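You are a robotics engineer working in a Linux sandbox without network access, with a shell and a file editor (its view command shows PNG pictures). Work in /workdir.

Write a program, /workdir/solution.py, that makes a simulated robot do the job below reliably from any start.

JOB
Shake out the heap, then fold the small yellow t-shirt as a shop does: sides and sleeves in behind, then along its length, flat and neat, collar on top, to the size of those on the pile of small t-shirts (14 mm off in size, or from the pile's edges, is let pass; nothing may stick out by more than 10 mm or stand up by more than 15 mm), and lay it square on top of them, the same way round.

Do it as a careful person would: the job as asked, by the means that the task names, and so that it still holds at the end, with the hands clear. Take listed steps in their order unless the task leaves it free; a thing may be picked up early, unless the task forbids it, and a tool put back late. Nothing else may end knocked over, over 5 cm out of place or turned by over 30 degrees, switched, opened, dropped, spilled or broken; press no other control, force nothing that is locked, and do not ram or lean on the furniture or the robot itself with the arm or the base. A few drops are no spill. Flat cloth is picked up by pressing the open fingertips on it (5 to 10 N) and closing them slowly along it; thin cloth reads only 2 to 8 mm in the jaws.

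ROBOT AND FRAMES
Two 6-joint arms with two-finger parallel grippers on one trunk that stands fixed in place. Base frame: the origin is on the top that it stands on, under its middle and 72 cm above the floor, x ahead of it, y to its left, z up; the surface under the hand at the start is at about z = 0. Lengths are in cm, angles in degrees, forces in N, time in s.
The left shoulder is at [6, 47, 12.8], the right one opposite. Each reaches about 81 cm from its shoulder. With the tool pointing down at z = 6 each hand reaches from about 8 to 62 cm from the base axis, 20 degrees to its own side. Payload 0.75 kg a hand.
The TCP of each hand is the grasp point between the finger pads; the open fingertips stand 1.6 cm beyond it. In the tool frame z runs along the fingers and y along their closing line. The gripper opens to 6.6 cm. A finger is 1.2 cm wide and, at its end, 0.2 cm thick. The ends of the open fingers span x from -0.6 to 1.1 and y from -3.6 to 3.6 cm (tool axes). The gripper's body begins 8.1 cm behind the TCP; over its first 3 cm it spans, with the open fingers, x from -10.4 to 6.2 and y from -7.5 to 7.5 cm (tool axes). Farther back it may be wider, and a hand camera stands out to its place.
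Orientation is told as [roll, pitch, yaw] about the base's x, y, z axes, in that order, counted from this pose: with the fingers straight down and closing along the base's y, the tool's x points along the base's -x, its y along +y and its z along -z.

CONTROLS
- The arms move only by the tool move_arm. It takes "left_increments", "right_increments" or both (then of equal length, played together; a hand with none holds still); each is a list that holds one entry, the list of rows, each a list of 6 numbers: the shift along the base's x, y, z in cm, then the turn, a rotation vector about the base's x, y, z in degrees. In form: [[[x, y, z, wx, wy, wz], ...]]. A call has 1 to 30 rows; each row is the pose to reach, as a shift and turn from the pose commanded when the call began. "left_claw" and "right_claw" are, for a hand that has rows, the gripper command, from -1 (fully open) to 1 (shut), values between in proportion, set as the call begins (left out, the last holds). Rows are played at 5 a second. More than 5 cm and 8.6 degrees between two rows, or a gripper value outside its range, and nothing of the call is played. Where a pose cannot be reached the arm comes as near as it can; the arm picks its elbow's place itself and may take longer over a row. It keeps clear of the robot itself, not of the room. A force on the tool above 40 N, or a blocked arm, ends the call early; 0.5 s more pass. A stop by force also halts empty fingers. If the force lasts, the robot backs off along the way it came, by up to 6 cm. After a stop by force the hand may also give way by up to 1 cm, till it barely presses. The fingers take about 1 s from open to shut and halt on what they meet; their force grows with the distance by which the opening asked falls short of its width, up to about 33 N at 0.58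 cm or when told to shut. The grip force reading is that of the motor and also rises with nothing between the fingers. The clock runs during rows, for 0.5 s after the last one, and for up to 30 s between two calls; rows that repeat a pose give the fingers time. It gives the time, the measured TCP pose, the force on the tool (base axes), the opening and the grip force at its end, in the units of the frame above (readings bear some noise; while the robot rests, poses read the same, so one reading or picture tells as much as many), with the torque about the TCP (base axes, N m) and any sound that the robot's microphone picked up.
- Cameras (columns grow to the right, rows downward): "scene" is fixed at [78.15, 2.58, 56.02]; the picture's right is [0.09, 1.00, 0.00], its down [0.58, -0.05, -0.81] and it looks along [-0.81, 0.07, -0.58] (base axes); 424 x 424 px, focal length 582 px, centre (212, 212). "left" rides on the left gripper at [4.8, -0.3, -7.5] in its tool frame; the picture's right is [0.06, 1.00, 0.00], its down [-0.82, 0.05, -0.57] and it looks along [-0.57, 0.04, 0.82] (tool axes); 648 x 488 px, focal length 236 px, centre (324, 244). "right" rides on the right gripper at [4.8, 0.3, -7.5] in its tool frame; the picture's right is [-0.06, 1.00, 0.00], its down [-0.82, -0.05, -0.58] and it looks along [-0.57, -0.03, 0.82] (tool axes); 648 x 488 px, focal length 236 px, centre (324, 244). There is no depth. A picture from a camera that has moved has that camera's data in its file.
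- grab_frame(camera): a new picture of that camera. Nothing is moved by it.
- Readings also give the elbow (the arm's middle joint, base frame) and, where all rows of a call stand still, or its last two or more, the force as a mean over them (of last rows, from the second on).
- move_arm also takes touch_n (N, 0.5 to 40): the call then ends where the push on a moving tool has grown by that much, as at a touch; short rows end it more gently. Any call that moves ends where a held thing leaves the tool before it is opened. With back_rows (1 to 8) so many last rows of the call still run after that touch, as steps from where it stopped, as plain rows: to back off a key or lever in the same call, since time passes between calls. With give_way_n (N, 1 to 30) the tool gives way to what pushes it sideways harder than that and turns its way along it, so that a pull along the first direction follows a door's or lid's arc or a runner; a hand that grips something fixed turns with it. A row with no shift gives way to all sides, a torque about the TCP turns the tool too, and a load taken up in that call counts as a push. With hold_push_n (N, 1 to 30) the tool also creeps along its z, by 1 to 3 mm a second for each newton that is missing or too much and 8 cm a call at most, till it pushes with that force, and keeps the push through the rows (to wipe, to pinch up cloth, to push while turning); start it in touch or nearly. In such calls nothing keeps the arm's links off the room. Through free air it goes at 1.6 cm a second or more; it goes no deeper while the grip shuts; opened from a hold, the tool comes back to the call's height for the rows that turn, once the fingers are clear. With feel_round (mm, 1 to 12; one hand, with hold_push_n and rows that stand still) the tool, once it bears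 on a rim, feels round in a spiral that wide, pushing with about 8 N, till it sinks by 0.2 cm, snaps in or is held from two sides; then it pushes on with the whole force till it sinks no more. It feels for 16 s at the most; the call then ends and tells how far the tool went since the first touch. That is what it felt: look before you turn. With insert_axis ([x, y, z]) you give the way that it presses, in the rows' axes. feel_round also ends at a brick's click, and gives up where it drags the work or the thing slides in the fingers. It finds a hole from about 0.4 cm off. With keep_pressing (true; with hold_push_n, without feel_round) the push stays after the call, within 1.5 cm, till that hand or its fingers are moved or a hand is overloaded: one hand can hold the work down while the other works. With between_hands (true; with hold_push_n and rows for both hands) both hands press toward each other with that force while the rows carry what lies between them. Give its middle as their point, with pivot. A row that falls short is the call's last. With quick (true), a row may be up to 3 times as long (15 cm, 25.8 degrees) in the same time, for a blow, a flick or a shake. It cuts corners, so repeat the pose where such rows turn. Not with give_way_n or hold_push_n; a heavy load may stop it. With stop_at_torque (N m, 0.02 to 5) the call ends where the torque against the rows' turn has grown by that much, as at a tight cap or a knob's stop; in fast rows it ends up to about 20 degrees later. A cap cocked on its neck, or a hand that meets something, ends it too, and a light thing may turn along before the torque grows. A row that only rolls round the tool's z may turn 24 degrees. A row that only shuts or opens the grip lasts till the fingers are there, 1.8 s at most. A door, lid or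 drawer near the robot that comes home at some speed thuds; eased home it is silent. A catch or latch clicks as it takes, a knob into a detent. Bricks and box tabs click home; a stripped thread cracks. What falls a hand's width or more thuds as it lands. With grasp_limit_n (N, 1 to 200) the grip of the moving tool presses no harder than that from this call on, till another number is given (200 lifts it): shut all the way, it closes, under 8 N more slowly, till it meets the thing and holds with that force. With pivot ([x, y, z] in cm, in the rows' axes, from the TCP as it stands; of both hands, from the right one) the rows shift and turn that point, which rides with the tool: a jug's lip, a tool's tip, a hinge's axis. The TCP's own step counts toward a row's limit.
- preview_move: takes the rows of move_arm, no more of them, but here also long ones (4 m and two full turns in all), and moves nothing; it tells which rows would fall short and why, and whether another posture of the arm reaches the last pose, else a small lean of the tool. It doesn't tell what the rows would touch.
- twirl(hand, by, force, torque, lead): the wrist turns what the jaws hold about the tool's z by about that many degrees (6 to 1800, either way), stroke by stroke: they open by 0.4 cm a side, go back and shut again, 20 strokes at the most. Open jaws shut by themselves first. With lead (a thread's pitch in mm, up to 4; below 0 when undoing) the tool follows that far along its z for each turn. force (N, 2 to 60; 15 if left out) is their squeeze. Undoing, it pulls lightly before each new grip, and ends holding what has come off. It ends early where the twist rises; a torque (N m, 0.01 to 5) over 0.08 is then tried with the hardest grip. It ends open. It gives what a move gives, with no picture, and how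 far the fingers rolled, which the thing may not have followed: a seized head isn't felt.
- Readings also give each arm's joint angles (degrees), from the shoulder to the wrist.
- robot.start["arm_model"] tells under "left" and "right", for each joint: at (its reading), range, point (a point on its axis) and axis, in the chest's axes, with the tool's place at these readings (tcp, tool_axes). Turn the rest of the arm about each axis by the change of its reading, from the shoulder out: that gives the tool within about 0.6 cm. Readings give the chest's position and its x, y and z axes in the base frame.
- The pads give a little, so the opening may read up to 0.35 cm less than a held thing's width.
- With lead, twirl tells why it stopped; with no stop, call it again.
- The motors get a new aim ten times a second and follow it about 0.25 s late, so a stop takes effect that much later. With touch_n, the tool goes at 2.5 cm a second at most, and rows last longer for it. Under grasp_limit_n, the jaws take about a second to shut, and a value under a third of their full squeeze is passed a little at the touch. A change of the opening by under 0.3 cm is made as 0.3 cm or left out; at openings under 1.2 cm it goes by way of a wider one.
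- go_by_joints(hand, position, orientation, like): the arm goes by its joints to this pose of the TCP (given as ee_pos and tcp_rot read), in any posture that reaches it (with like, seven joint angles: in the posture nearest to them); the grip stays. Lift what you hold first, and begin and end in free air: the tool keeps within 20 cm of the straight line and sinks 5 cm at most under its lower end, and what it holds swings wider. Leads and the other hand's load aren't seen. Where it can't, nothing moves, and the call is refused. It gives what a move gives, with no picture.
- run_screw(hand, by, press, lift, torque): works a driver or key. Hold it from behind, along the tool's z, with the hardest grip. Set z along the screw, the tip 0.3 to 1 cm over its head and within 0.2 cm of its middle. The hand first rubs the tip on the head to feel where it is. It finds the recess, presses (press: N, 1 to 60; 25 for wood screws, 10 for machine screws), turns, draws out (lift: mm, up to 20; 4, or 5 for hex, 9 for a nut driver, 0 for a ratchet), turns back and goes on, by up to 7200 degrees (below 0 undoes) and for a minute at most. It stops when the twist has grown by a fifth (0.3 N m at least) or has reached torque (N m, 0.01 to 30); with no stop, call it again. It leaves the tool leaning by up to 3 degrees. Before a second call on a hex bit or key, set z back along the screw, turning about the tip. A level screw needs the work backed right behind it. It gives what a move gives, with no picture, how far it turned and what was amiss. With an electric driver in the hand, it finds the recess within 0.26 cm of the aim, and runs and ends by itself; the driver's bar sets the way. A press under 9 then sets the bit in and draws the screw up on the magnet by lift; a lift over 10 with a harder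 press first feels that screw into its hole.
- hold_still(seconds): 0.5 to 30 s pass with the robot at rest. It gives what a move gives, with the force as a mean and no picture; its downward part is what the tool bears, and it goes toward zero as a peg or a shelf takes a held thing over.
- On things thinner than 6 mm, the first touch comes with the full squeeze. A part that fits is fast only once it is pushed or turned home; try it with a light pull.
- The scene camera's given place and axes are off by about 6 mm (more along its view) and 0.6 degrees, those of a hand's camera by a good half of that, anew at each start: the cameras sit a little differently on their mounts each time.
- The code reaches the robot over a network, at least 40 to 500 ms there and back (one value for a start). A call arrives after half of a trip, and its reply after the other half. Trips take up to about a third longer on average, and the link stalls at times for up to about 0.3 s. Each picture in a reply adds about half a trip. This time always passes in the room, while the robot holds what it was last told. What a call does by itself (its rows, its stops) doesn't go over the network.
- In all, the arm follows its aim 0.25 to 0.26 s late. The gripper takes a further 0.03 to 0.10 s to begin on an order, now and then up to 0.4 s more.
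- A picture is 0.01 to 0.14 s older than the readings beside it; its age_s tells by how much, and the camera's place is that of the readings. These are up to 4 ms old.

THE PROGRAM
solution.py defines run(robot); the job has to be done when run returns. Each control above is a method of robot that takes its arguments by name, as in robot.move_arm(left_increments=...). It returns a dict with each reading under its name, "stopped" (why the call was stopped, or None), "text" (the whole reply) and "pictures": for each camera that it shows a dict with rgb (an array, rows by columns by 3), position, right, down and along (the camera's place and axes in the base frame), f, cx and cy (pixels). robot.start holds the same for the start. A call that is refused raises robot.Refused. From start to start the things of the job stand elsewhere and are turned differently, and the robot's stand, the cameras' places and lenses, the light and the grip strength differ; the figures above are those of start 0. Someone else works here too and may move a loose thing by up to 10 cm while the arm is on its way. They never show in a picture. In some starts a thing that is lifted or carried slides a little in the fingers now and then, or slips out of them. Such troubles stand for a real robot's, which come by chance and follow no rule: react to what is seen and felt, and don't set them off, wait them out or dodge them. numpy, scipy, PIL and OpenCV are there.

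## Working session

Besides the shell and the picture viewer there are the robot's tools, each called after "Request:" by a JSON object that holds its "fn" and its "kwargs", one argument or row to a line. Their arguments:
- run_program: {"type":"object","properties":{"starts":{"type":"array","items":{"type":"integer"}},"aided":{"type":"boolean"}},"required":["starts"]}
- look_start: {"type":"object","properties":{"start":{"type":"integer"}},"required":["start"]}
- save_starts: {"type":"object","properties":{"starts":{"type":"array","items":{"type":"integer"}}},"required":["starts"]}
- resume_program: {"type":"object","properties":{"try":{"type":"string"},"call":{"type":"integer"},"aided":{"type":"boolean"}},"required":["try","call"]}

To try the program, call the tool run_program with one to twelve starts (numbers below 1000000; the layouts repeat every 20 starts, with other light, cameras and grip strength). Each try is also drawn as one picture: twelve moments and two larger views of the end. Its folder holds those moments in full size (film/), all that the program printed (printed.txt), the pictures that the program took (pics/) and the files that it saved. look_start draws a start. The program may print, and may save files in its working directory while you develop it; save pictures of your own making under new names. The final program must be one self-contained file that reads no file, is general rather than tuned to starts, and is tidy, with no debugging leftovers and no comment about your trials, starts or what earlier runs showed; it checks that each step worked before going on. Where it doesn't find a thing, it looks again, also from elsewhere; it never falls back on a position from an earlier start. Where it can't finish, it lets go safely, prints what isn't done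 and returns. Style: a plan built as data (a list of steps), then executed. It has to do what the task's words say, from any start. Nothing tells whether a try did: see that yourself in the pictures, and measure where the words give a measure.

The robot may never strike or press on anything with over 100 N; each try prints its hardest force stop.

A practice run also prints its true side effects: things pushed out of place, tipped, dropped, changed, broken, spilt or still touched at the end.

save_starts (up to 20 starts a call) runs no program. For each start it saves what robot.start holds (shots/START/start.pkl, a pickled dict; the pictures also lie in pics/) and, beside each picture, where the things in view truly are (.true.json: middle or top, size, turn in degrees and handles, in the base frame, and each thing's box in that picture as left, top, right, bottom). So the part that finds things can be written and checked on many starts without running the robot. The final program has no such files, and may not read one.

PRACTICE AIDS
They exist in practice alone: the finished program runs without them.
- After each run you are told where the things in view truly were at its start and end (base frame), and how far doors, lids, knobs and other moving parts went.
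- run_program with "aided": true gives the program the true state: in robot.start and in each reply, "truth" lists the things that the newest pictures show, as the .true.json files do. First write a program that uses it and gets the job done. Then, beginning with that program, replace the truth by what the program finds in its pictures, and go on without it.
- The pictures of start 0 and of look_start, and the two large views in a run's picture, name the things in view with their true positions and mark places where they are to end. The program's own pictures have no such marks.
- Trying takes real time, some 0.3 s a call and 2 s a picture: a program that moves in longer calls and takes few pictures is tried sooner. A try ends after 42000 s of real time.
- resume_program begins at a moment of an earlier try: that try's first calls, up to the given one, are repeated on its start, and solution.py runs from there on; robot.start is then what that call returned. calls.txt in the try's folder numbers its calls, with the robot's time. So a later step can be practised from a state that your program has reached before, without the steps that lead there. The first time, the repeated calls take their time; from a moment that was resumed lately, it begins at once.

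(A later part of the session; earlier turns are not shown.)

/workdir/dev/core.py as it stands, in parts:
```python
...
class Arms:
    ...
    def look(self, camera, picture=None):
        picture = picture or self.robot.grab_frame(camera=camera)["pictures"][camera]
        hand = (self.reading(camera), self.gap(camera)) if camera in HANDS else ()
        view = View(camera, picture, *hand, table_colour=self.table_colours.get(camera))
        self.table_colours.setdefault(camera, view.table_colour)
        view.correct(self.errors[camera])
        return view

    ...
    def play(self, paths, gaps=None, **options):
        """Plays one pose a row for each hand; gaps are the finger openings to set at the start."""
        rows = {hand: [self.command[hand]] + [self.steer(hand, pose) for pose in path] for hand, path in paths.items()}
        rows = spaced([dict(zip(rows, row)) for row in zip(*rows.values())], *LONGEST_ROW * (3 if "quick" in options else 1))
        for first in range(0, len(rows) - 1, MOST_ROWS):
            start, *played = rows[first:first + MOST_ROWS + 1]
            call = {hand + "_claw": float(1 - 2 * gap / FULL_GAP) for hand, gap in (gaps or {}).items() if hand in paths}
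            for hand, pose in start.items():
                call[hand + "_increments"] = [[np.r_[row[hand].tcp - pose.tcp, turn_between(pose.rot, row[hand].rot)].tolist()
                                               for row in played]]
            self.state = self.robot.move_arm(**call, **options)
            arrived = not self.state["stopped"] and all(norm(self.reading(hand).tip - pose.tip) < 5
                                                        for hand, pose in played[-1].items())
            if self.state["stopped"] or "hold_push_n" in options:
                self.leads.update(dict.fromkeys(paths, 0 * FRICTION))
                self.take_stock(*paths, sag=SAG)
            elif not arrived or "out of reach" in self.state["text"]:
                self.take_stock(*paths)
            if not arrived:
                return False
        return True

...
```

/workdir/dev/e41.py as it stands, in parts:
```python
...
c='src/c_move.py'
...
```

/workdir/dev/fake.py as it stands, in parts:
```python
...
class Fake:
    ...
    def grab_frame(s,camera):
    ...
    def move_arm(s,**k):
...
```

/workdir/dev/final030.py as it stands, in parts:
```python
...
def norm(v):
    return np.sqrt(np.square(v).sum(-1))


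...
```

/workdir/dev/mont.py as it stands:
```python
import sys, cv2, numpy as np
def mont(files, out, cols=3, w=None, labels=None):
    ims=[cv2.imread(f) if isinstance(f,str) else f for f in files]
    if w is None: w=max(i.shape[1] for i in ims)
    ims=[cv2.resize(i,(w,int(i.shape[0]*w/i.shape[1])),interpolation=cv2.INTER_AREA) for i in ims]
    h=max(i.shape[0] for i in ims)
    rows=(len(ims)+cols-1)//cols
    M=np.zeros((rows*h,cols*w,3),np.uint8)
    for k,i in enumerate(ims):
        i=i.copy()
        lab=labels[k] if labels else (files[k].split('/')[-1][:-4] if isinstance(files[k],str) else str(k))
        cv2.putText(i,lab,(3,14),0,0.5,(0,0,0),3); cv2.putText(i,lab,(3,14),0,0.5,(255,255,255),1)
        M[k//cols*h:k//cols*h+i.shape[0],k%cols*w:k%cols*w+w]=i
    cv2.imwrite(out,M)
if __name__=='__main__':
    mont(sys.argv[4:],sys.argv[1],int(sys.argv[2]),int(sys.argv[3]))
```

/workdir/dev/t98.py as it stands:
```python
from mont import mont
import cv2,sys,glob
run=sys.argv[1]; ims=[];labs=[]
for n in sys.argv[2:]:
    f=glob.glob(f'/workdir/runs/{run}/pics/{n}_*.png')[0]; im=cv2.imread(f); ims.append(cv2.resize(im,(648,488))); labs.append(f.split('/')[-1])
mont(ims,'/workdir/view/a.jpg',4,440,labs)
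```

```bash
cd /workdir && sed -n 1215,1682p solution.py
```

```text
def extent(patch, frame, axis, where, band=1.0):
    """The outline's least and greatest place across (axis 0) or down (axis 1), within a band of the other axis."""
    places = frame.place(patch.outline)
    within = places[abs(places[:, 1 - axis] - where) < band, axis]
    if not len(within):
        raise Spoilt("the shirt is out of shape")
    return within.min(), within.max()


def hem_rolled(patch, frame):
    return np.mean([np.ptp(extent(patch, frame, 1, across, 0.6)) for across in (-6, 0, 6)]) < HEM_MIDDLE[1] - 2


def crease(side, down):
    return np.interp(down, [0, HEM_MIDDLE[1]], CREASES[side])


def side_grips(patch, frame, side):
    """At both ends of the crease: on the shoulder and on the hem."""
    shoulder, hem = CREASES[side]
    top, bottom = extent(patch, frame, 1, side * shoulder, 0.6)[0], extent(patch, frame, 1, side * hem, 0.6)[1]
    return [Grip(frame.point((shoulder, top + 2.6), side), frame.up + 90, 15, 3.0),
            Grip(frame.point((hem, bottom - 1.0), side), frame.up + 45 * side, 15, 3.4)]


def side_route(grips, frame, goal, side):
    """Lifts the crease till side and sleeve hang from it, then carries it out over them to its place in the goal."""
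    def wishes(grip):
        across, down = frame.place(grip.point)
        height = np.interp(down, [0, HEM_MIDDLE[1]], SIDE_LIFTS[side])
        for out, z, leaning, stretch, part in ((-2, 3, 0, 0.5, 0), *[(-height, height, 0.4, 0.9, 0)] * 2,
                                               (-6.8, 6.3, 0.8, 0.9, 0), (-4.5, 3.4, 1, 0.9, 0.15),
                                               (-1, 1.3, 1, 0.5, 1), (0, 1.4, 1, 0.5, 1)):
            place = across + side * out, down + stretch * np.sign(down - HEM_MIDDLE[1] / 2)
            yield wish(at((1 - part) * frame.point(place) + part * goal.point(place), z),
                       part * wrap(goal.up - frame.up), 30 * leaning, frame.up - 90 * side)

    return [dict(zip(grips, station)) for station in zip(*map(wishes, grips.values()))]


def length_route(span, fold, pile):
    """Lifts the strip by its fold, sets both hanging ends on the pile's collar edge and draws the fold to the other."""
    def station(frame, down, z, lean=0.0, tuck=TUCK):
        return {hand: Pose(at(frame.point((span / 2, down), SIDE[hand]), z),
                           attitude(frame.up - fold.up, lean, frame.up) @ attitude(0, tuck, fold.up - 90 * SIDE[hand]))
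                for hand in HANDS}

    ridge, goal = LIFT_GAP / 2 - 0.7, Frame(pile.frame.point((-BULGE, 0)), pile.up)
    drop, end = UPPER_HALF - ridge, PILE_LENGTH / 2 - ridge - 0.5
    return [station(fold, 0, 6, tuck=0), station(fold, 0, PILE_HEIGHT + drop + 1.5)] + [
        station(goal, down, PILE_HEIGHT + z, part * LAYING_LEAN)
        for down, z, part in ((-8.4, drop + 1.5, 0), (-8.0, drop - 1.9, 0), (-3.1, drop - 5.5, 0.2), (end - 4.4, 4.6, 0.7),
                              (end, 2.0, 1), (end + ridge + 1.5, 3.0, 1))]


def pat_route(pile, height):
    """Presses on the folded shirt, spot by spot from the sleeves down to the fold, aiming at that height over the pile."""
    spots = [pile.frame.point((3.7 + down / 6, down), side * (-1) ** row)
             for row, down in enumerate((-3, -1, 1.2, 3.5, 6)) for side in (-1, 0, 1)]
    tips = [at(spot, PILE_HEIGHT + z) for spot in spots for z in (4.5, height, 4.5)]
    return [eased({"right": Pose(tip, attitude(pile.up))}) for tip in [tips[0] + 5 * UP, *tips, tips[-1] + 8 * UP]]


def square_route(pile, depth):
    """Nudges both sides of the folded shirt in, to that depth within the pile's edges, from the fold up."""
    def station(out, down, z):
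        return eased({hand: Pose(at(pile.frame.point((PILE_WIDTH / 2 + 0.6 + out, down), SIDE[hand]), PILE_HEIGHT + z),
                                 attitude(pile.up - 90 * SIDE[hand], 20)) for hand in HANDS})

    return [station(3.5, 2.5, 9), station(3.5, 2.5, 2.5),
            *(station(out, down, 0.25 + depth / 2) for down in (2.5, -2, -6) for out in (3, -depth, 3)), station(4, -6, 9)]


# ---------------------------------------------------------------- the job

# Places (x, y, z, yaw, lean) of the left and the right hand from which the cameras' errors are found.
LOOKOUTS = [((22, 14, 21, 0, 0), (30, -35, 21, 0, 0)), ((38, 14, 16, -90, 0), (34, -30, 28, 90, 0)),
            ((36, 14, 26, -50, 28), (32, -16, 18, 60, 0))]
# Slants and bearings for close looks at the pile: from over its middle, and from over each of its corners.
SIGHTS = ((8, 90), (25, 45), (25, 135), (25, 225), (25, 315))
# How low the folded shirt is patted and how deep its sides are nudged in, and once more if that is not enough.
TOUCH_UPS = ((0.15, 0.4), (0.0, 0.8))
# How far within what the job lets pass the shirt has to lie, from one folding to the next, or else it is folded anew.
SPARES = (0.2, 0.2, 0.1, 0.1, 0.1, 0.1, 0.0, 0.0)
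MOST_SHAKES, MOST_PUSHES, MOST_SETBACKS = 70, 5, 26


class Job(Hands):
    """The steps of the job. Each one ends by looking whether it has worked."""

    def __init__(self, robot):
        super().__init__(robot)
        self.scene = self.cloth = self.frame = self.pile = self.home = self.hem = self.stacked = None
        self.folded, self.spent, self.barred = [], [], []
        self.shakes = self.hem_shakes = self.layings = 0

    def take(self, *arguments, **options):
        self.cloth = None
        super().take(*arguments, **options)

    def look_over(self):
        views = [self.look(camera, picture) for camera, picture in self.robot.start["pictures"].items()
                 if self.state is self.robot.start or camera == "scene"]
        self.scene = next(view for view in views if view.camera == "scene")
        stations = [{hand: Pose(np.array(tip, float), attitude(yaw, lean, outward(hand, tip)))
                     for hand, (*tip, yaw, lean) in zip(HANDS, places)} for places in LOOKOUTS]
        for station in stations + [PARK]:
            self.move(station, step=10, rest=1)
            views += [self.look(hand) for hand in HANDS]
        self.errors, support = fit_camera_errors(views)
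        self.take_stock(*HANDS)
        if min(support.values()) < 100:
            raise Setback("the cameras do not agree")
        self.cloth = Cloth([view for view in views if view.camera in HANDS])
        self.pile = next(filter(None, map(pile_in, views)), None)
        self.find_pile()

    # ------------------------------------------------------------ shaking out

    def shake_out(self):
        """Hangs the shirt by two ends, then by its hem, until it lies flat and face up with its collar away."""
        self.folded, self.hem_shakes = [], 0
        while True:
            cloth = self.cloth = self.cloth or self.survey()
            if cloth.patch.area < 60:
                self.look_over()
                raise Setback("the shirt is not in sight")
            match = best_match(cloth.patch)
            flat = match.filled > 0.8 and all(match.near(place, side, 4.5) > 0.25
                                              for place in (NECK, HEM_CORNER) for side in (1, -1))
            face_up = flowers_face_up(cloth, match.frame) if flat else None
            placed = abs(wrap(match.frame.up - FOLDING_PLACE.up)) < 15 and norm(match.frame.origin - FOLDING_PLACE.origin) < 8
            if face_up and placed and not hem_rolled(cloth.patch, match.frame):
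                self.frame, self.hem = match.frame, None
                return
            self.shakes += 1
            if self.shakes > MOST_SHAKES:
                raise Setback("the shirt will not lie flat")
            ends = [end for end in cloth.loose_ends() if self.pile.beyond(end.point) > 3.5]
            hems = self.likely_hems(cloth, ends, match, face_up) if len(ends) > 1 and self.hem_shakes < 3 else []
            if not any(self.hang_by_hem(cloth, *hem) for hem in hems):
                self.hem, self.hem_shakes = None, 0
                if not self.shake_by_ends(cloth, ends):
                    self.draw_in(cloth)

    def likely_hems(self, cloth, ends, match, face_up):
        """Pairs of corners that may be the hem's, and whether the first of them is known to be the left hand's."""
        matched = {hand: match.frame.point(HEM_CORNER, SIDE[hand] * (-1 if face_up is False else 1)) for hand in HANDS}
        for places, known in filter(None, [face_up is not None and (matched, True), self.hem,
                                           match.score > 0.36 and (matched, False)]):
            corners = [min(ends, key=lambda end: norm(end.point - places[hand]) - 3 * end.worth) for hand in HANDS]
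            if all(norm(corner.point - places[hand]) < 4 for hand, corner in zip(HANDS, corners)):
                yield corners, known
        corners = max(itertools.combinations(ends, 2), key=lambda pair: cloth.hem_likeness(*pair))
        if cloth.hem_likeness(*corners) > 0.25:
            yield corners, False

    def hang_by_hem(self, cloth, corners, known):
        """Lays the shirt out from its hem; if that would leave it face down, lays it sideways to change hands."""
        grips = [corner_grip(corner) for corner in corners]

        def route(shares):
            hang = Hang(shares, HEM_DROP, HEM_SPAN)
            crossed = abs(wrap(azimuth(grips[0].point - grips[1].point) - 90)) > 125
            if not known or (shares["left"] is grips[0]) != crossed:
                return hang.lift() + hang.lay(SIDEWAYS if known and crossed else INWARD)

        try:
            hold = choose_hold(grips, route)
        except Setback:
            return False
        hang, right_way = Hang(hold.grips, HEM_DROP, HEM_SPAN), hold.grips["left"] is grips[0] if known else None
        shows = [] if known else showing_places(hang, hold.stances, self.scene)[:5:4]
        self.take(cloth, hold)
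        self.hem, self.hem_shakes = None, self.hem_shakes + 1
        self.carry(hang.lift(*shows[0]) if shows else hang.lift(), step=7)
        for middle, line in shows:
            if right_way is None:
                self.carry([hang.held(middle, HEM_DROP + 5, line)], rest=2)
                right_way = front_faces_away(self.look("scene"), *(self.pose(hand).tip for hand in HANDS))
        lay = hang.lay(SIDEWAYS if right_way is False else INWARD)
        self.carry(lay[:-1], step=6)
        self.let_go(lay[-1])
        self.hem = ({OTHER[hand] if right_way is False else hand: at(pose.tip) for hand, pose in lay[-1].items()},
                    right_way is not None)
        return True

    def shake_by_ends(self, cloth, ends):
        """Shakes the shirt by two clear corners that lie far apart, at best by one that hung low the time before."""
        def promise(pair):
            fresh = any(all(norm(end.point - point) > 12 for point in self.spent) for end in pair)
            return norm(pair[0].point - pair[1].point) * np.prod([min(end.worth, 0.45) for end in pair]) * (0.6 + fresh)

        def route(shares):
            return Hang(shares, END_DROP).lift() + Hang(shares, END_DROP, WIDEST_SPAN).lay(AWAY)

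        pairs = [pair for pair in itertools.combinations(ends, 2) if norm(pair[0].point - pair[1].point) > 12]
        for pair in sorted(pairs, key=promise, reverse=True)[:6]:
            with contextlib.suppress(Setback):
                hold = choose_hold([corner_grip(end) for end in pair], route)
                break
        else:
            return False
        hang = Hang(hold.grips, END_DROP)
        self.take(cloth, hold, flat=False)
        self.carry(hang.lift(), step=8)
        self.draw_taut(hang)
        self.play({hand: [self.aim[hand].shifted(-6 * UP)] * 2 + [self.aim[hand]] * 2 for hand in HANDS}, quick=True)
        self.check_hold()
        lay = hang.lay(AWAY)
        self.carry(lay[:-1], step=6)
        self.let_go(lay[-1])
        self.spent = [at(pose.tip) for pose in lay[-1].values()]
        return True

    def draw_taut(self, hang):
        """Parts the hands until the cloth holds them back."""
        self.take_stock(*HANDS)
        while hang.span < WIDEST_SPAN:
            hang.span = min(hang.span + 5, WIDEST_SPAN)
            self.carry(hang.lift()[-1:])
            reached = norm(self.pose("left").tip - self.pose("right").tip)
            if hang.span - reached > 1.8:
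                hang.span = reached - 1
                return

    def draw_in(self, cloth):
        """Picks the shirt up with one hand, wherever it can be pinched, and draws it out in the middle of the table."""
        cloth = Cloth(cloth.views, 3.0)
        spots = MAP[cloth.patch.depth > 2]
        beyond = self.pile.beyond(spots)

        def route(shares):
            return [{hand: wish(tip) for hand in shares} for tip in
                    (at(grip.point, 25), at(MIDDLE - (6, 0, 0), 40), at(MIDDLE + (10, 0, 0), 5), at(MIDDLE + (14, 0, 0), 1))]

        for k in np.random.default_rng(self.shakes).permutation(np.flatnonzero(abs(beyond - 1) > 4))[:20]:
            grip = Grip(spots[k], 0, 90, 4.5)
            with contextlib.suppress(Setback):
                hold = choose_hold([grip], route)
                break
        else:
            raise Setback("no hand can get at the shirt")
        floor = PILE_HEIGHT if beyond[k] < 0 else 0.0
        self.take(Cloth(cloth.views, floor + 2), hold, floor, flat=False)
        self.carry(route(hold.grips), step=6)
        self.let_go()

    # ------------------------------------------------------------ folding

    def check_folds(self):
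        """Finds the shirt anew, and whether it lies flat with the folded sides tucked in."""
        if self.cloth is None:
            self.cloth = self.survey(0.7 if self.folded else 0.3)
            if self.cloth.patch.area < 380:
                raise Spoilt("the shirt is bunched up")
            across, down = PATTERN.T
            limits = [side * (crease(side, down) + 0.7 if side in self.folded else CUFF_TOP[0]) for side in (-1, 1)]
            match = Match(self.cloth.patch, self.frame, np.c_[np.clip(across, *limits), down])
            self.frame = match.frame
            across, down = self.frame.place(self.cloth.patch.outline).T
            if match.filled < 0.8 or any((side * across - crease(side, down)).max() > 3.5 for side in self.folded):
                raise Spoilt("the shirt does not lie flat with its sides in")
        return self.cloth

    def fold_side(self, side):
        cloth, frame = self.check_folds(), self.frame
        goal = Frame(frame.point((1.5, 0), side), frame.up) if self.folded else FOLDING_PLACE

        def route(grips):
            return side_route(grips, frame, goal, side)

        hold = choose_hold(side_grips(cloth.patch, frame, side), route)
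        stations = route(hold.grips)
        self.take(cloth, hold)
        self.carry(stations[:4], step=3.5)
        self.level_hands()
        self.carry(stations[4:-1], step=2.5)
        self.let_go(stations[-1], 2.2)
        self.frame, self.folded = goal, self.folded + [side]
        self.check_folds()

    def level_hands(self):
        """Count the next move from the heights that the hands have got to, and keep the pull between them."""
        for hand in HANDS:
            rise = (self.pose(hand).tip - self.aim[hand].tip)[2] * UP
            self.command[hand], self.aim[hand] = self.command[hand].shifted(rise), self.aim[hand].shifted(rise)

    def fold_onto_pile(self):
        cloth, frame = self.check_folds(), self.frame
        top, bottom = extent(cloth.patch, frame, 1, 0, 5.5)
        down = (top + bottom - HEM_MIDDLE[1]) / 2 + UPPER_HALF
        right, left = extent(cloth.patch, frame, 0, down)
        fold = Frame(frame.point(((left + right) / 2, down)), frame.up)

        grips = [Grip(frame.point((across, down)), frame.up, 0, LIFT_GAP, keeps_lean=True)
                 for across in (left - LIFT_INSET, right + LIFT_INSET)]
        span = left - right - 2 * LIFT_INSET - 1
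        self.take(cloth, choose_hold(grips, lambda shares: shares["left"] is grips[0] and length_route(span, fold, self.pile)))
        span = norm(self.taken_at["left"].tip - self.taken_at["right"].tip) + LIFT_STRETCH
        self.take_stock(*HANDS)
        self.carry(length_route(span, fold, self.pile)[:3], step=3.5, rest=1)
        for seen in filter(None, (pile_in(self.look(hand)) for hand in HANDS)):
            if norm(seen.centre - self.pile.centre) > 2.5:
                self.pile = seen._replace(up=self.pile.up + wrap(2 * (seen.up - self.pile.up)) / 2)
                self.carry(length_route(span, fold, self.pile)[2:3], step=3.5, rest=1)
        stations = length_route(span, fold, self.pile)
        for leg in stations[3:4], stations[4:-2], stations[-2:-1]:
            self.take_stock(*HANDS)
            self.carry(leg, step=3.3)
        self.let_go(stations[-1], 2.8)
        self.layings += 1
        self.park()
        stack = stack_in([self.look("right")], self.pile.centre)
        if not stack or norm(stack.patch.centre - self.pile.centre) > 5:
            raise Spoilt("the shirt is not on the pile")

    def pat_flat(self, height):
        self.park()
        first, *stations = pat_route(self.pile, height)
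        self.go(*way(self.aim, first), step=10, rest=1, gaps={"right": 2.0})
        self.take_stock("right")
        self.go(*stations, step=3.1)

    def square_sides(self, depth):
        self.park()
        high, low, *stations = square_route(self.pile, depth)
        self.go(*way(self.aim, high), low, step=9, rest=1, gaps=dict.fromkeys(HANDS, 2.5))
        self.take_stock(*HANDS)
        self.go(*stations, step=2.3)

    def neaten(self):
        spare = SPARES[min(self.layings, len(SPARES)) - 1]
        for height, depth in TOUCH_UPS:
            self.pat_flat(height)
            self.square_sides(depth)
            if not (amiss := self.measure_stack(spare)):
                return
        self.reject(amiss)

    def reject(self, amiss):
        """Has the shirt folded anew, unless that has been done often enough."""
        if self.layings < len(SPARES):
            raise Spoilt(amiss)

    # ------------------------------------------------------------ the pile

    def pile_under(self, stack):
        """The pile has moved as the shirt on it has."""
        was, pile = self.stacked
        shirt = fit_box(stack.patch, self.pile.up)
        return pile._replace(centre=shirt.frame.point(was.frame.place(pile.centre)), up=pile.up + shirt.up - was.up)

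    def pile_near(self, place, sight):
        view = self.look_from(at(place, PILE_HEIGHT), *sight)
        stack = self.stacked and stack_in([view], place)
        if stack and stack.patch.in_sight.mean() < 0.78:
            stack = stack_in([view, self.look_from(at(stack.patch.centre, PILE_HEIGHT), *sight)], stack.patch.centre)
        return self.pile_under(stack) if stack and stack.patch.in_sight.mean() > 0.65 else pile_in(view)

    def find_pile(self):
        """Looks at the pile from close by, and round about if it is not where it was."""
        self.park()
        places = [self.pile.centre] if self.pile else []
        for place, sight in itertools.product(places + [at((32, y)) for y in (-30, -45, -15)], SIGHTS[:2]):
            if pile := self.pile_near(place, sight):
                self.pile = pile
                return
        raise Setback("the pile is not in sight")

    def slide_pile(self, there, misfit, shirt=None):
        """Pushes and looks till the pile is there. After a push that was held up, the next comes from another side."""
        for _ in range(MOST_PUSHES):
            self.park()
            if there(self.pile):
                return
            barred, self.barred = self.barred, []
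            push = next_push(self.pile, misfit, shirt, barred)
            hand, approach, stations = push_poses(push)
            self.barred = [push.quarter]
            self.go(*approach, stations[0], step=9, rest=1, gaps={hand: FULL_GAP})
            self.take_stock(hand)
            self.go(*stations[1:-2], step=2)
            self.pile, self.barred = push.after(), []
            self.go(*stations[-2:])
            self.find_pile()
        raise Setback("the pile does not get there")

    def fetch_pile(self):
        shirt = self.check_folds().patch
        self.find_pile()
        self.home = self.home or self.pile
        self.slide_pile(lambda pile: out_of_hand(pile) < 0.5, unhandiness, shirt)

    def set_pile_aside(self):
        if self.home:
            self.slide_pile(lambda pile: pile.centre[1] < -24, lambda pile: 2 * hindrance(pile), self.cloth.patch)

    def return_pile(self):
        if self.home:
            self.find_pile()
            self.slide_pile(lambda pile: displacement(pile, self.home) < 1, lambda pile: 4 * displacement(pile, self.home))

    def clear_pile(self):
        """Takes the shirt away if it has come to lie on the pile or against it."""
        self.stacked = None
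        for _ in range(3):
            self.cloth = self.survey()
            if not (self.pile.beyond(self.cloth.patch.outline) < 0.5).any():
                with contextlib.suppress(Setback):
                    return self.find_pile()
            self.draw_in(self.cloth)
        raise Setback("the shirt is still on the pile")

    def measure_stack(self, spare=0.0):
        """What is amiss with the shirt on the pile, if anything."""
        self.park()
        stack = stack_in([self.look_from(at(self.pile.centre, STACK_HEIGHT), slant, self.pile.up + bearing)
                          for slant, bearing in SIGHTS], self.pile.centre)
        self.park()
        if not stack:
            raise Spoilt("the shirt is not on the pile")
        self.stacked = fit_box(stack.sights[0], self.pile.up), self.pile
        found = faults(stack, self.pile, spare)
        return found and "the folded shirt " + " and ".join(found)

    def report(self):
        if amiss := self.measure_stack():
            self.reject(amiss)
        print(f"Not done: {amiss}" if amiss else "The shirt lies folded on the pile.")


class Step(NamedTuple):
    name: str
    action: object
    arguments: tuple = ()


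SLIDE_BACK = Step("slide the pile back to its place", Job.return_pile)
PLAN = [Step("find the heap and the pile", Job.look_over),
        Step("shake the shirt out and lay it face up", Job.shake_out),
        Step("fold one side and its sleeve in behind", Job.fold_side, (-1,)),
        Step("fold the other side and its sleeve in behind", Job.fold_side, (1,)),
        Step("slide the pile to where both hands reach it", Job.fetch_pile),
        Step("fold the shirt along its length onto the pile", Job.fold_onto_pile),
        Step("pat the shirt flat and neat", Job.neaten),
        SLIDE_BACK,
        Step("look the finished pile over", Job.report)]
START_OVER = [Step("take the shirt off the pile", Job.clear_pile), Step("slide the pile aside", Job.set_pile_aside), *PLAN[1:]]


def run(robot):
    job, steps, setbacks = Job(robot), list(PLAN), 0
    while steps:
        try:
            steps[0].action(job, *steps[0].arguments)
            steps.pop(0)
        except (Setback, robot.Refused) as trouble:
            print(f"Could not {steps[0].name}: {trouble}")
            job.put_down()
            setbacks += 1
            if isinstance(trouble, Spoilt):
                steps = list(START_OVER)
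            if setbacks >= MOST_SETBACKS:
                print("Not done: " + "; ".join(step.name for step in steps))
                steps = [SLIDE_BACK] if setbacks == MOST_SETBACKS else []
    job.park()
```

```bash
cd /workdir && cat runs/030_start330/pics/002_left.json; echo; awk '{print}' runs/030_start330/calls.txt | sed -n 150,330p | tr '\n' ';' | sed 's/move_arm/M/g; s/grab_frame/G/g; s/ s / /g'; ls runs/030_start330/film; cat dev/t92.py
```

```text
{"position": [17.08, 13.87, 29.93], "right": [-0.0594, 0.9982, 0.011], "down": [0.8182, 0.0424, 0.5733], "along": [0.5719, 0.043, -0.8192], "f": 235.7, "cx": 324.0, "cy": 244.0, "age_s": 0.127}
150 281.3 G;151 284.0 M;152 284.3 G;153 286.9 M;154 293.1 M;155 297.1 M;156 298.8 M;157 301.6 M;158 304.2 M;159 304.6 G;160 307.4 M;161 310.0 M;162 310.4 G;163 310.9 G;164 312.5 M;165 313.9 M;166 315.8 M;167 317.8 M;168 320.1 M;169 321.2 M;170 322.3 M;171 323.7 M;172 324.8 M;173 326.5 M;174 329.7 M;175 332.1 M;176 334.7 M;177 335.1 G;178 335.5 G;179 338.3 M;180 338.6 G;181 339.1 G;182 340.7 M;183 342.1 M;184 345.0 M;185 346.4 M;186 348.8 M;187 350.3 M;188 350.6 G;189 352.3 M;190 352.7 G;191 356.6 M;192 358.6 M;193 360.6 M;194 360.9 G;195 361.4 G;196 364.6 M;197 365.1 G;198 365.6 G;199 367.2 M;200 368.7 M;201 370.1 M;202 371.6 M;203 373.9 M;204 375.3 M;205 375.6 G;206 377.5 M;207 377.8 G;208 381.8 M;209 384.0 M;210 386.4 M;211 386.8 G;212 387.2 G;213 390.4 M;214 390.6 G;215 391.2 G;216 392.8 M;217 394.2 M;218 395.6 M;219 397.1 M;220 399.5 M;221 401.1 M;222 401.4 G;223 403.2 M;224 403.5 G;225 407.4 M;226 409.5 M;227 411.8 M;228 412.0 G;229 412.5 G;230 415.0 M;231 415.3 G;232 415.9 G;233 417.5 M;234 418.9 M;235 420.4 M;236 421.8 M;237 423.9 M;238 425.1 M;239 426.1 M;240 427.7 M;241 431.0 M;242 433.4 M;243 435.2 M;244 435.5 G;245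 436.0 G;246 438.5 M;247 438.8 G;248 439.3 G;249 440.9 M;250 442.4 M;251 443.8 M;252 445.2 M;253 447.5 M;254 448.7 M;255 450.3 M;256 452.5 M;257 457.8 M;258 460.2 M;259 462.0 M;260 462.3 G;261 462.8 G;262 465.4 M;263 465.7 G;264 466.2 G;265 467.9 M;266 469.3 M;267 470.7 M;268 472.1 M;269 474.2 M;270 475.4 M;271 476.6 M;272 477.8 M;273 478.9 M;274 480.4 M;275 483.7 M;276 486.1 M;277 487.9 M;278 488.3 G;279 488.8 G;280 491.7 M;281 492.0 G;282 492.5 G;283 494.2 M;284 495.6 M;285 501.9 M;286 503.3 M;287 505.7 M;288 507.2 M;289 507.6 G;290 511.5 M;291 513.9 M;292 516.4 M;293 516.7 G;294 517.2 G;295 520.5 M;296 520.9 G;297 521.4 G;298 523.1 M;299 524.5 M;300 530.7 M;301 532.1 M;302 534.8 M;303 538.6 M;304 540.6 M;305 542.5 M;306 542.8 G;307 543.3 G;308 546.0 M;309 546.4 G;310 546.9 G;311 548.5 M;312 550.1 M;313 556.3 M;314 557.7 M;315 560.8 M;316 562.6 M;317 564.8 M;318 567.0 M;319 567.3 G;320 567.7 G;321 570.3 M;322 570.6 G;323 571.2 G;324 572.9 M;325 574.3 M;326 580.6 M;327 582.1 M;328 584.8 M;329 586.6 M;330 588.7 M;00_0s.png
01_71s.png
02_151s.png
03_250s.png
04_400s.png
05_535s.png
06_743s.png
07_979s.png
08_1326s.png
09_1547s.png
10_1769s.png
11_1996s.png
"""all measuring sets (five right pictures) of final-build runs"""
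from t90 import *
def sets_of(run):
    F=sorted((f for f in glob.glob(run+'/pics/*.png') if os.path.basename(f)[0].isdigit()),key=lambda f:int(os.path.basename(f).split('_')[0]))
    sl=[]
    for f in F:
        p=json.load(open(f[:-4]+'.json')); sl.append((f.endswith('right.png'),np.array(p['position'])))
    out=[]
    for i in range(len(F)-4):
        if all(s[0] for s in sl[i:i+5]):
            P=np.array([s[1] for s in sl[i:i+5]]); c=P[1:].mean(0); r=norm(P[1:,:2]-c[:2])
            if (abs(r-12.7)<2.5).all() and norm(P[0,:2]-c[:2])<7 and P[0,2]>c[2]+1: out.append((i,P))
    return F,out
if __name__=='__main__':
    R={}
    for run in sorted(glob.glob('/workdir/runs/'+sys.argv[1]+'_*')):
        F,S=sets_of(run); print(run[-3:],[(os.path.basename(F[i])[:-10],np.round(P[1:,:2].mean(0)).tolist()) for i,P in S])
```

View /workdir/runs/030_start330/film.png

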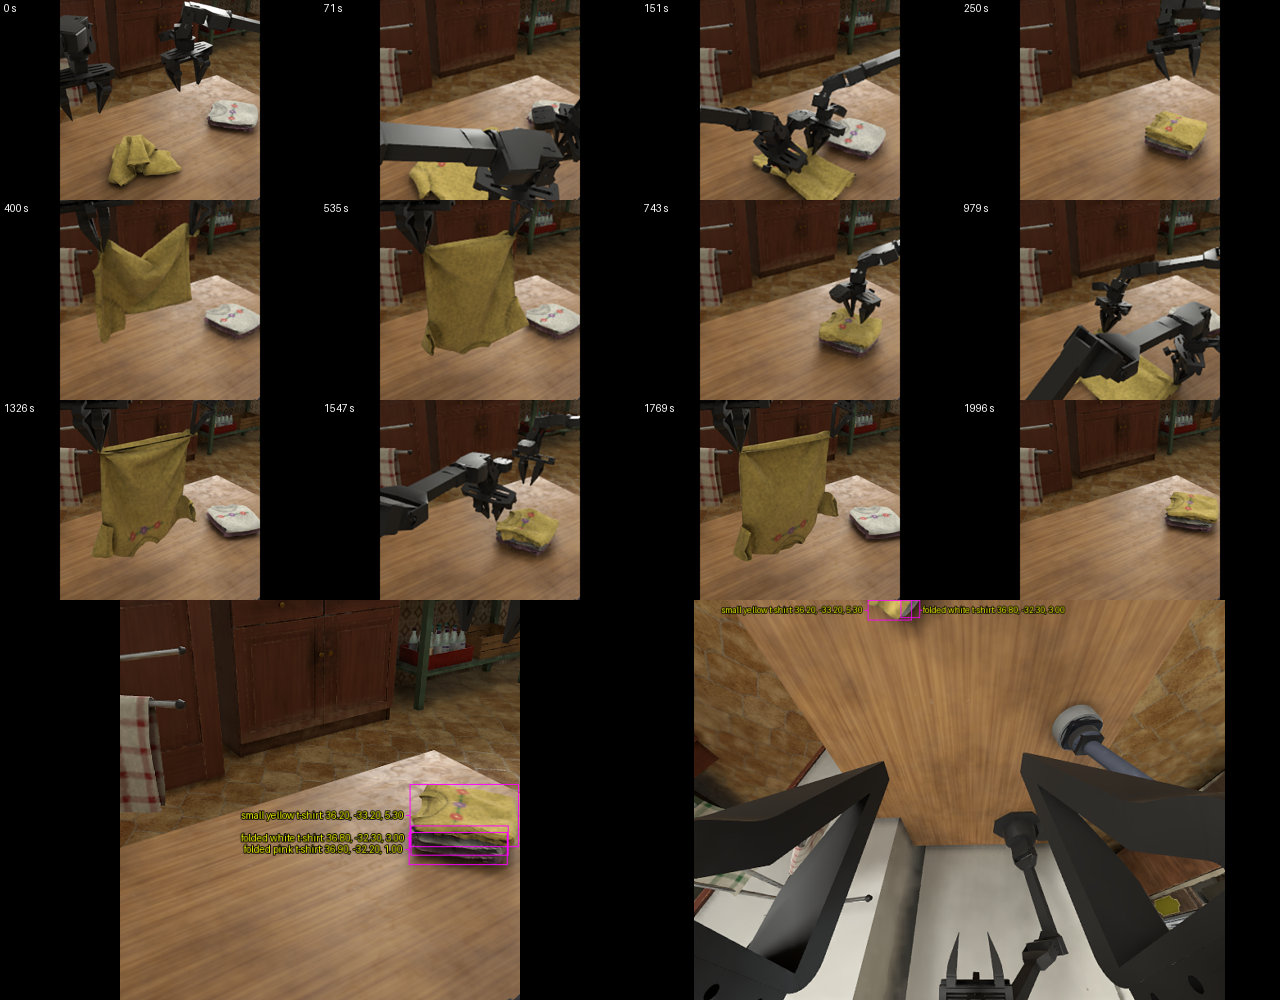

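```bash
cd /workdir && ls runs/030_start330/pics | grep png | sort -n | awk -F_ '$1>=228 && $1<=266' | tr '\n' ' '; cd dev && python t98.py 030_start330 244 245 247 248 260 261 263 264
```

```text
231_left.png 232_right.png 234_right.png 235_left.png 243_scene.png 245_scene.png 249_left.png 250_right.png 252_left.png 253_right.png 261_scene.png 263_scene.png Traceback (most recent call last):
  File "/workdir/dev/t98.py", line 5, in <module>
    f=glob.glob(f'/workdir/runs/{run}/pics/{n}_*.png')[0]; im=cv2.imread(f); ims.append(cv2.resize(im,(648,488))); labs.append(f.split('/')[-1])
      ~~~~~~~~~~~~~~~~~~~~~~~~~~~~~~~~~~~~~~~~~~~~~~~~^^^
IndexError: list index out of range
```

```bash
cd /workdir && python - <<'E'
import glob,os
run='runs/030_start330'
calls=[l.split() for l in open(run+'/calls.txt')]
G=[(int(c[0]),c[1]) for c in calls if c[-1]=='grab_frame']
F=sorted((os.path.basename(f) for f in glob.glob(run+'/pics/*.png') if not os.path.basename(f).startswith('000')),key=lambda f:int(f.split('_')[0]))
print(len(G),len(F))
for g,f in zip(G,F):
    if 120<g[0]<330: print(g,f,end=' | ')
E
```

```text
309 309
(128, '250.4') 159_right.png | (130, '252.9') 161_right.png | (132, '255.3') 163_right.png | (134, '257.7') 165_right.png | (136, '260.0') 167_right.png | (138, '262.5') 169_left.png | (139, '263.1') 170_right.png | (141, '265.7') 173_right.png | (149, '280.9') 182_left.png | (150, '281.3') 183_right.png | (152, '284.3') 185_right.png | (159, '304.6') 193_right.png | (162, '310.4') 196_left.png | (163, '310.9') 197_right.png | (177, '335.1') 213_left.png | (178, '335.5') 214_right.png | (180, '338.6') 216_left.png | (181, '339.1') 217_right.png | (188, '350.6') 225_scene.png | (190, '352.7') 227_scene.png | (194, '360.9') 231_left.png | (195, '361.4') 232_right.png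 | (197, '365.1') 234_right.png | (198, '365.6') 235_left.png | (205, '375.6') 243_scene.png | (207, '377.8') 245_scene.png | (211, '386.8') 249_left.png | (212, '387.2') 250_right.png | (214, '390.6') 252_left.png | (215, '391.2') 253_right.png | (222, '401.4') 261_scene.png | (224, '403.5') 263_scene.png | (228, '412.0') 267_left.png | (229, '412.5') 268_right.png | (231, '415.3') 270_right.png | (232, '415.9') 271_left.png | (244, '435.5') 284_left.png | (245, '436.0') 285_right.png | (247, '438.8') 287_left.png | (248, '439.3') 288_right.png | (260, '462.3') 301_left.png | (261, '462.8') 302_right.png | (263, '465.7') 304_left.png | (264, '466.2') 305_right.png | (278, '488.3') 320_left.png | (279, '488.8') 321_right.png | (281, '492.0') 323_left.png | (282, '492.5') 324_right.png | (289, '507.6') 332_scene.png | (293, '516.7') 336_left.png | (294, '517.2') 337_right.png | (296, '520.9') 339_left.png | (297, '521.4') 340_right.png | (306, '542.8') 350_left.png | (307, '543.3') 351_right.png | (309, '546.4') 353_right.png | (310, '546.9') 354_left.png | (319, '567.3') 364_left.png | (320, '567.7') 365_right.png | (322, '570.6') 367_left.png | (323, '571.2') 368_right.png | 
```

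```bash
cd /workdir/dev && python t98.py 030_start330 284 285 287 288 301 302 304 305; for n in 287_left 288_right; do cat ../runs/030_start330/pics/$n.json; echo; done
```

```text
{"position": [47.72, 26.7, 12.26], "right": [0.8714, -0.4898, -0.0287], "down": [-0.3737, -0.7004, 0.6082], "along": [-0.318, -0.5192, -0.7933], "f": 235.7, "cx": 324.0, "cy": 244.0, "age_s": 0.114}
{"position": [20.37, -13.07, 13.47], "right": [-0.8679, 0.4951, 0.04], "down": [0.4161, 0.6806, 0.603], "along": [0.2712, 0.54, -0.7968], "f": 235.7, "cx": 324.0, "cy": 244.0, "age_s": 0.098}
```

View /workdir/view/a.jpg

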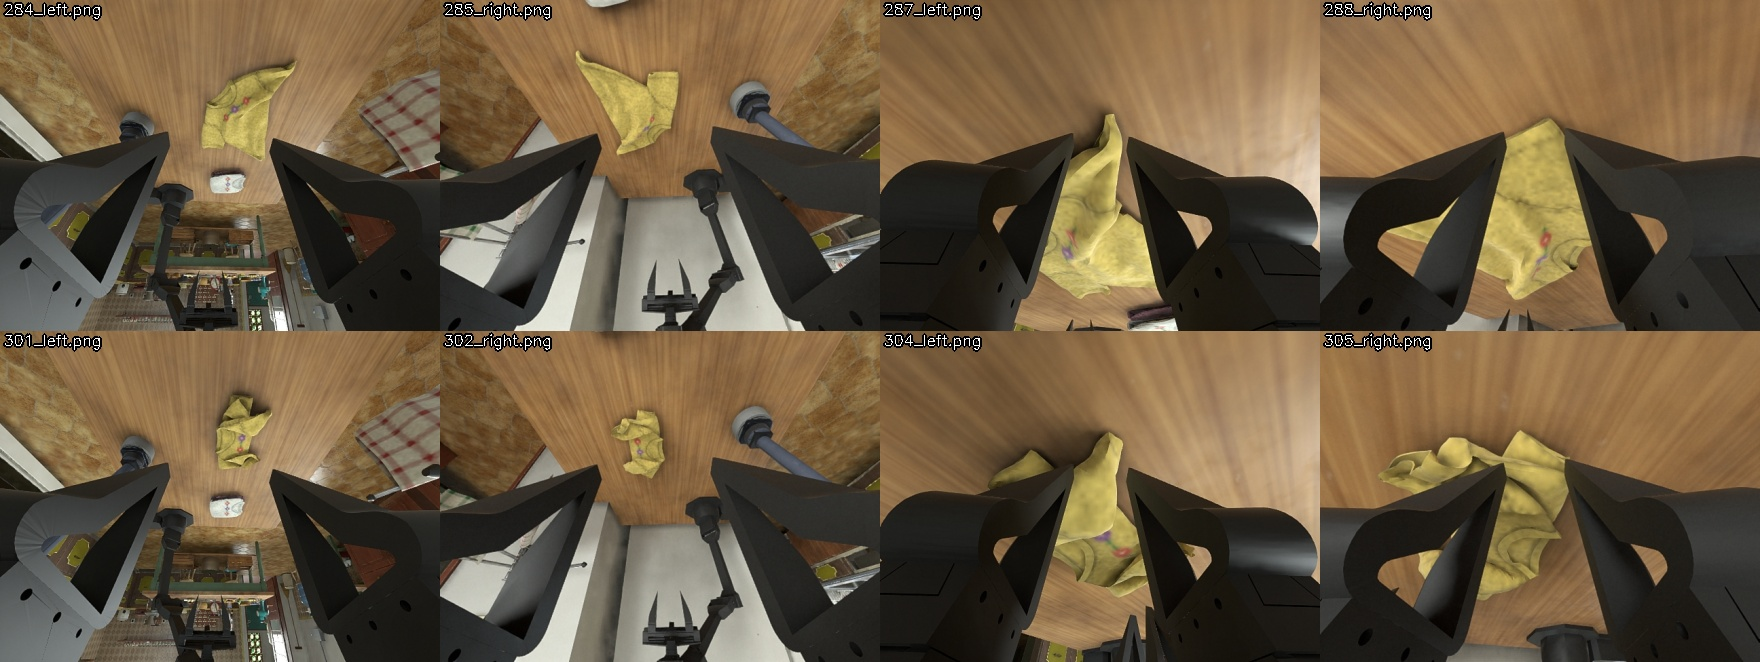

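```bash
cd /workdir && cat > solution.py <<'E'
def run(robot):
    s = robot.start
    print(s.get("text"))
    for k, v in s.items():
        if k not in ("pictures", "text", "arm_model"):
            print(k, v)
    for camera in ("scene", "left", "right"):
        robot.grab_frame(camera=camera)
E
```

```text
(no output)
```

Request:
{"fn": "resume_program", "kwargs": {
  "try": "030_start330",
  "call": 256
}}

```text
start 330: the program ran to its end; ended at 454 s after 3 calls; force stops 1, the hardest at 62 N; side effects: nieta pile was pushed out of place; nieta tee is still touched; picture: runs/031_start330/film.png
truly, at the start (base frame, cm): small yellow t-shirt middle [35.4, 7.5, 2.1], its own corners (two of the hem, then the upper outer ends) [[29.2, 15.3, 0.2], [29.4, 10.1, 2.2], [25.4, 0.4, 0.3], [45.2, 8.9, 0.1]], the middle of its top edge [30.5, -0.2, 0.8], 27% lying open; folded white t-shirt middle [36.2, -32.7, 3.0], turned -53.0 degrees; folded pink t-shirt middle [36.6, -32.8, 1.0], turned -55.0 degrees; glass cloth middle [74.2, 21.5, 16.1], its own corners [[80.5, 31.3, 5.9], [66.7, 13.7, 5.7], [67.9, 12.6, 6.0], [82.0, 29.5, 6.0]], 13% lying open
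truly, at the end (base frame, cm): small yellow t-shirt middle [24.1, 5.8, 15.5], its own corners (two of the hem, then the upper outer ends) [[27.8, -4.9, 0.1], [26.5, 19.2, 1.3], [19.9, 22.8, 24.2], [19.5, -13.5, 24.1]], the middle of its top edge [19.2, 5.4, 14.5], 31% lying open; folded white t-shirt middle [34.3, -30.7, 3.0], turned -85.0 degrees; folded pink t-shirt middle [34.6, -30.7, 1.0], turned -87.0 degrees
t: 452.5
left_ee_pos: [19.92, 22.68, 25.27]
left_tcp_rot: [-6.6, 0.1, -87.8]
left_ft_force: [0.2, 0.6, -5.5]
left_torque: [-0.1, -0.24, 0.06]
left_finger_gap: 0.29
left_grasp_force: 33.6
left_joint angles: [56.3, -12.7, 0.0, 99.3, 5.6, 96.9, -31.1]
left_elbow: [5.59, 47.62, 43.39]
right_ee_pos: [19.47, -12.87, 25.9]
right_tcp_rot: [1.3, -2.5, 103.0]
right_ft_force: [3.9, -1.6, -10.4]
right_torque: [0.23, -0.08, 0.01]
right_finger_gap: 0.22
right_grasp_force: 32.9
right_joint angles: [67.1, 0.9, 0.0, 83.1, 2.5, 94.7, -35.7]
right_elbow: [8.5, -41.09, 42.71]
left joints allow a turn about the tool's z of: [140.0, -200.0]
right joints allow a turn about the tool's z of: [210.0, -140.0]
chest position: [0.01, 0.01, 12.81]
chest axes: [[1.0, 0.0, -0.0001], [0.0, 1.0, 0.0], [0.0001, 0.0, 1.0]]
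stops so far: 1, the hardest at 62 N
stopped in row 7 (right hand): the force on the tool passed its limit at 62 N (the readings are from after the stop); the commanded pose is now the measured one
stopped stopped in row 7 (right hand): the force on the tool passed its limit at 62 N (the readings are from after the stop); the commanded pose is now the measured one
t 452.5
left_ee_pos [19.92, 22.68, 25.27]
left_tcp_rot [-6.6, 0.1, -87.8]
left_ft_force [0.2, 0.6, -5.5]
left_torque [-0.1, -0.24, 0.06]
left_finger_gap 0.29
left_grasp_force 33.6
left_joint angles [56.3, -12.7, 0.0, 99.3, 5.6, 96.9, -31.1]
left_elbow [5.59, 47.62, 43.39]
right_ee_pos [19.47, -12.87, 25.9]
right_tcp_rot [1.3, -2.5, 103.0]
right_ft_force [3.9, -1.6, -10.4]
right_torque [0.23, -0.08, 0.01]
right_finger_gap 0.22
right_grasp_force 32.9
right_joint angles [67.1, 0.9, 0.0, 83.1, 2.5, 94.7, -35.7]
right_elbow [8.5, -41.09, 42.71]
left joints allow a turn about the tool's z of [140.0, -200.0]
right joints allow a turn about the tool's z of [210.0, -140.0]
chest position [0.01, 0.01, 12.81]
chest axes [[1.0, 0.0, -0.0001], [0.0, 1.0, 0.0], [0.0001, 0.0, 1.0]]
stops so far 1, the hardest at 62 N
stopped in row 7 (right hand) the force on the tool passed its limit at 62 N (the readings are from after the stop); the commanded pose is now the measured one
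```

```bash
cd /workdir && cp dev/final030.py solution.py && ls runs/031_start330/pics runs/031_start330/film; cd dev && python - <<'E'
from mont import mont
import cv2,glob
F=sorted(glob.glob('/workdir/runs/031_start330/pics/*.png'))[-3:]
mont([cv2.resize(cv2.imread(f),(648,488)) for f in F],'/workdir/view/a.jpg',3,600,[f.split('/')[-1] for f in F])
E
```

```text
runs/031_start330/film:
00_0s.png
01_25s.png
02_50s.png
03_77s.png
04_99s.png
05_127s.png
06_151s.png
07_199s.png
08_250s.png
09_314s.png
10_390s.png
11_454s.png

runs/031_start330/pics:
299_scene.json
299_scene.png
300_left.json
300_left.png
301_right.json
301_right.png
```

View /workdir/view/a.jpg

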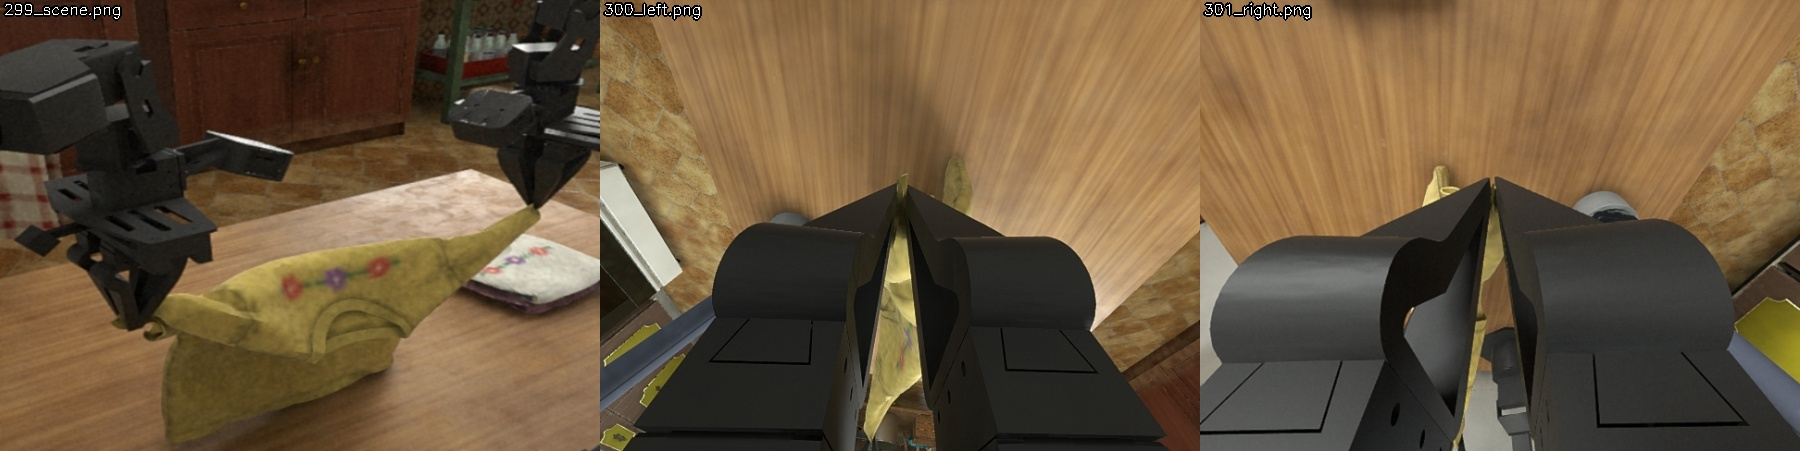

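```bash
cd /workdir && grep -n "^MIDDLE\|^PARK\|MIDDLE =" dev/final030.py; cat > solution.py <<'E'
import numpy as np
def show(tag, s):
    l, r = np.array(s["left_ee_pos"]), np.array(s["right_ee_pos"])
    print(tag, "span %.2f" % np.linalg.norm(l - r), l, r, s["left_ft_force"], s["right_ft_force"], s["left_finger_gap"], s["right_finger_gap"], s["stopped"])
def run(robot):
    show("start", robot.start)
    for k in range(5):
        s = robot.move_arm(left_increments=[[[0, 0.5, 0, 0, 0, 0]] * 3], right_increments=[[[0, -0.5, 0, 0, 0, 0]] * 3])
        show("+%d" % (k + 1), s)
        if s["stopped"] or abs(s["right_ft_force"][1]) > 25:
            break
    robot.grab_frame(camera="scene")
E
```

```text
472:ARMPIT, HEM_CORNER, HEM_MIDDLE = (12.4, 14.8), (12.7, 34.2), (0, 34.6)
780:PARK = {hand: Pose(np.array([27, 4 + 24.5 * SIDE[hand], 40]), attitude(-90 * SIDE[hand], 15)) for hand in HANDS}
781:MIDDLE = np.array([30.0, 6.0, 0.0])  # Of the part of the table that both hands reach.
```

Request:
{"fn": "resume_program", "kwargs": {
  "try": "030_start330",
  "call": 256
}}

```text
start 330: the program ran to its end; ended at 460 s after 6 calls; force stops 1, the hardest at 62 N; side effects: nieta pile was pushed out of place; nieta tee is still touched; picture: runs/032_start330/film.png
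truly, at the start (base frame, cm): small yellow t-shirt middle [35.4, 7.5, 2.1], its own corners (two of the hem, then the upper outer ends) [[29.2, 15.3, 0.2], [29.4, 10.1, 2.2], [25.4, 0.4, 0.3], [45.2, 8.9, 0.1]], the middle of its top edge [30.5, -0.2, 0.8], 27% lying open; folded white t-shirt middle [36.2, -32.7, 3.0], turned -53.0 degrees; folded pink t-shirt middle [36.6, -32.8, 1.0], turned -55.0 degrees; glass cloth middle [74.2, 21.5, 16.1], its own corners [[80.5, 31.3, 5.9], [66.7, 13.7, 5.7], [67.9, 12.6, 6.0], [82.0, 29.5, 6.0]], 13% lying open
truly, at the end (base frame, cm): small yellow t-shirt middle [19.1, 5.5, 16.6], its own corners (two of the hem, then the upper outer ends) [[19.2, -6.5, 0.2], [16.4, 18.1, 0.9], [19.9, 25.0, 24.6], [18.9, -15.2, 24.7]], the middle of its top edge [15.2, 5.5, 18.8], 22% lying open; folded white t-shirt middle [34.3, -30.7, 3.0], turned -85.0 degrees; folded pink t-shirt middle [34.6, -30.7, 1.0], turned -87.0 degrees
start span 35.56 [19.92 22.68 25.27] [ 19.47 -12.87  25.9 ] [0.2, 0.6, -5.5] [3.9, -1.6, -10.4] 0.29 0.22 stopped in row 7 (right hand): the force on the tool passed its limit at 62 N (the readings are from after the stop); the commanded pose is now the measured one
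+1 span 35.90 [19.9  22.91 25.69] [ 19.22 -12.98  26.36] [5.0, -6.6, 1.9] [5.2, 10.6, 3.8] 0.29 0.22 None
+2 span 36.85 [19.88 23.39 25.68] [ 18.99 -13.44  26.42] [5.2, -7.5, 3.6] [3.2, 11.6, 5.1] 0.29 0.22 None
+3 span 37.84 [19.88 23.89 25.71] [ 18.87 -13.93  26.44] [5.2, -7.6, 3.4] [5.1, 12.3, 4.7] 0.29 0.22 None
+4 span 38.82 [19.89 24.37 25.71] [ 18.9  -14.43  26.46] [4.6, -7.9, 3.6] [4.3, 11.0, 5.9] 0.29 0.22 None
+5 span 39.83 [19.93 24.89 25.75] [ 18.88 -14.92  26.47] [4.2, -7.9, 2.9] [3.9, 11.3, 5.3] 0.29 0.22 None
```

```bash
cd /workdir && cp dev/final030.py solution.py
```

```text
(no output)
```

```bash
cd /workdir && cmp solution.py dev/final030.py && cmp solution.py runs/030_start338/solution.py && echo "identical to the tested build" && python -c "import solution; print(len(solution.PLAN), 'steps')" && (grep -n -i "open(\|truth\|pickle\|imwrite\|imread\|DEV\|np.save\|np.load" solution.py || echo "no file access or truth use"); tail -qn1 runs/030_*/printed.txt | sort | uniq -c
```

```text
identical to the tested build
9 steps
no file access or truth use
     12 The shirt lies folded on the pile.
```

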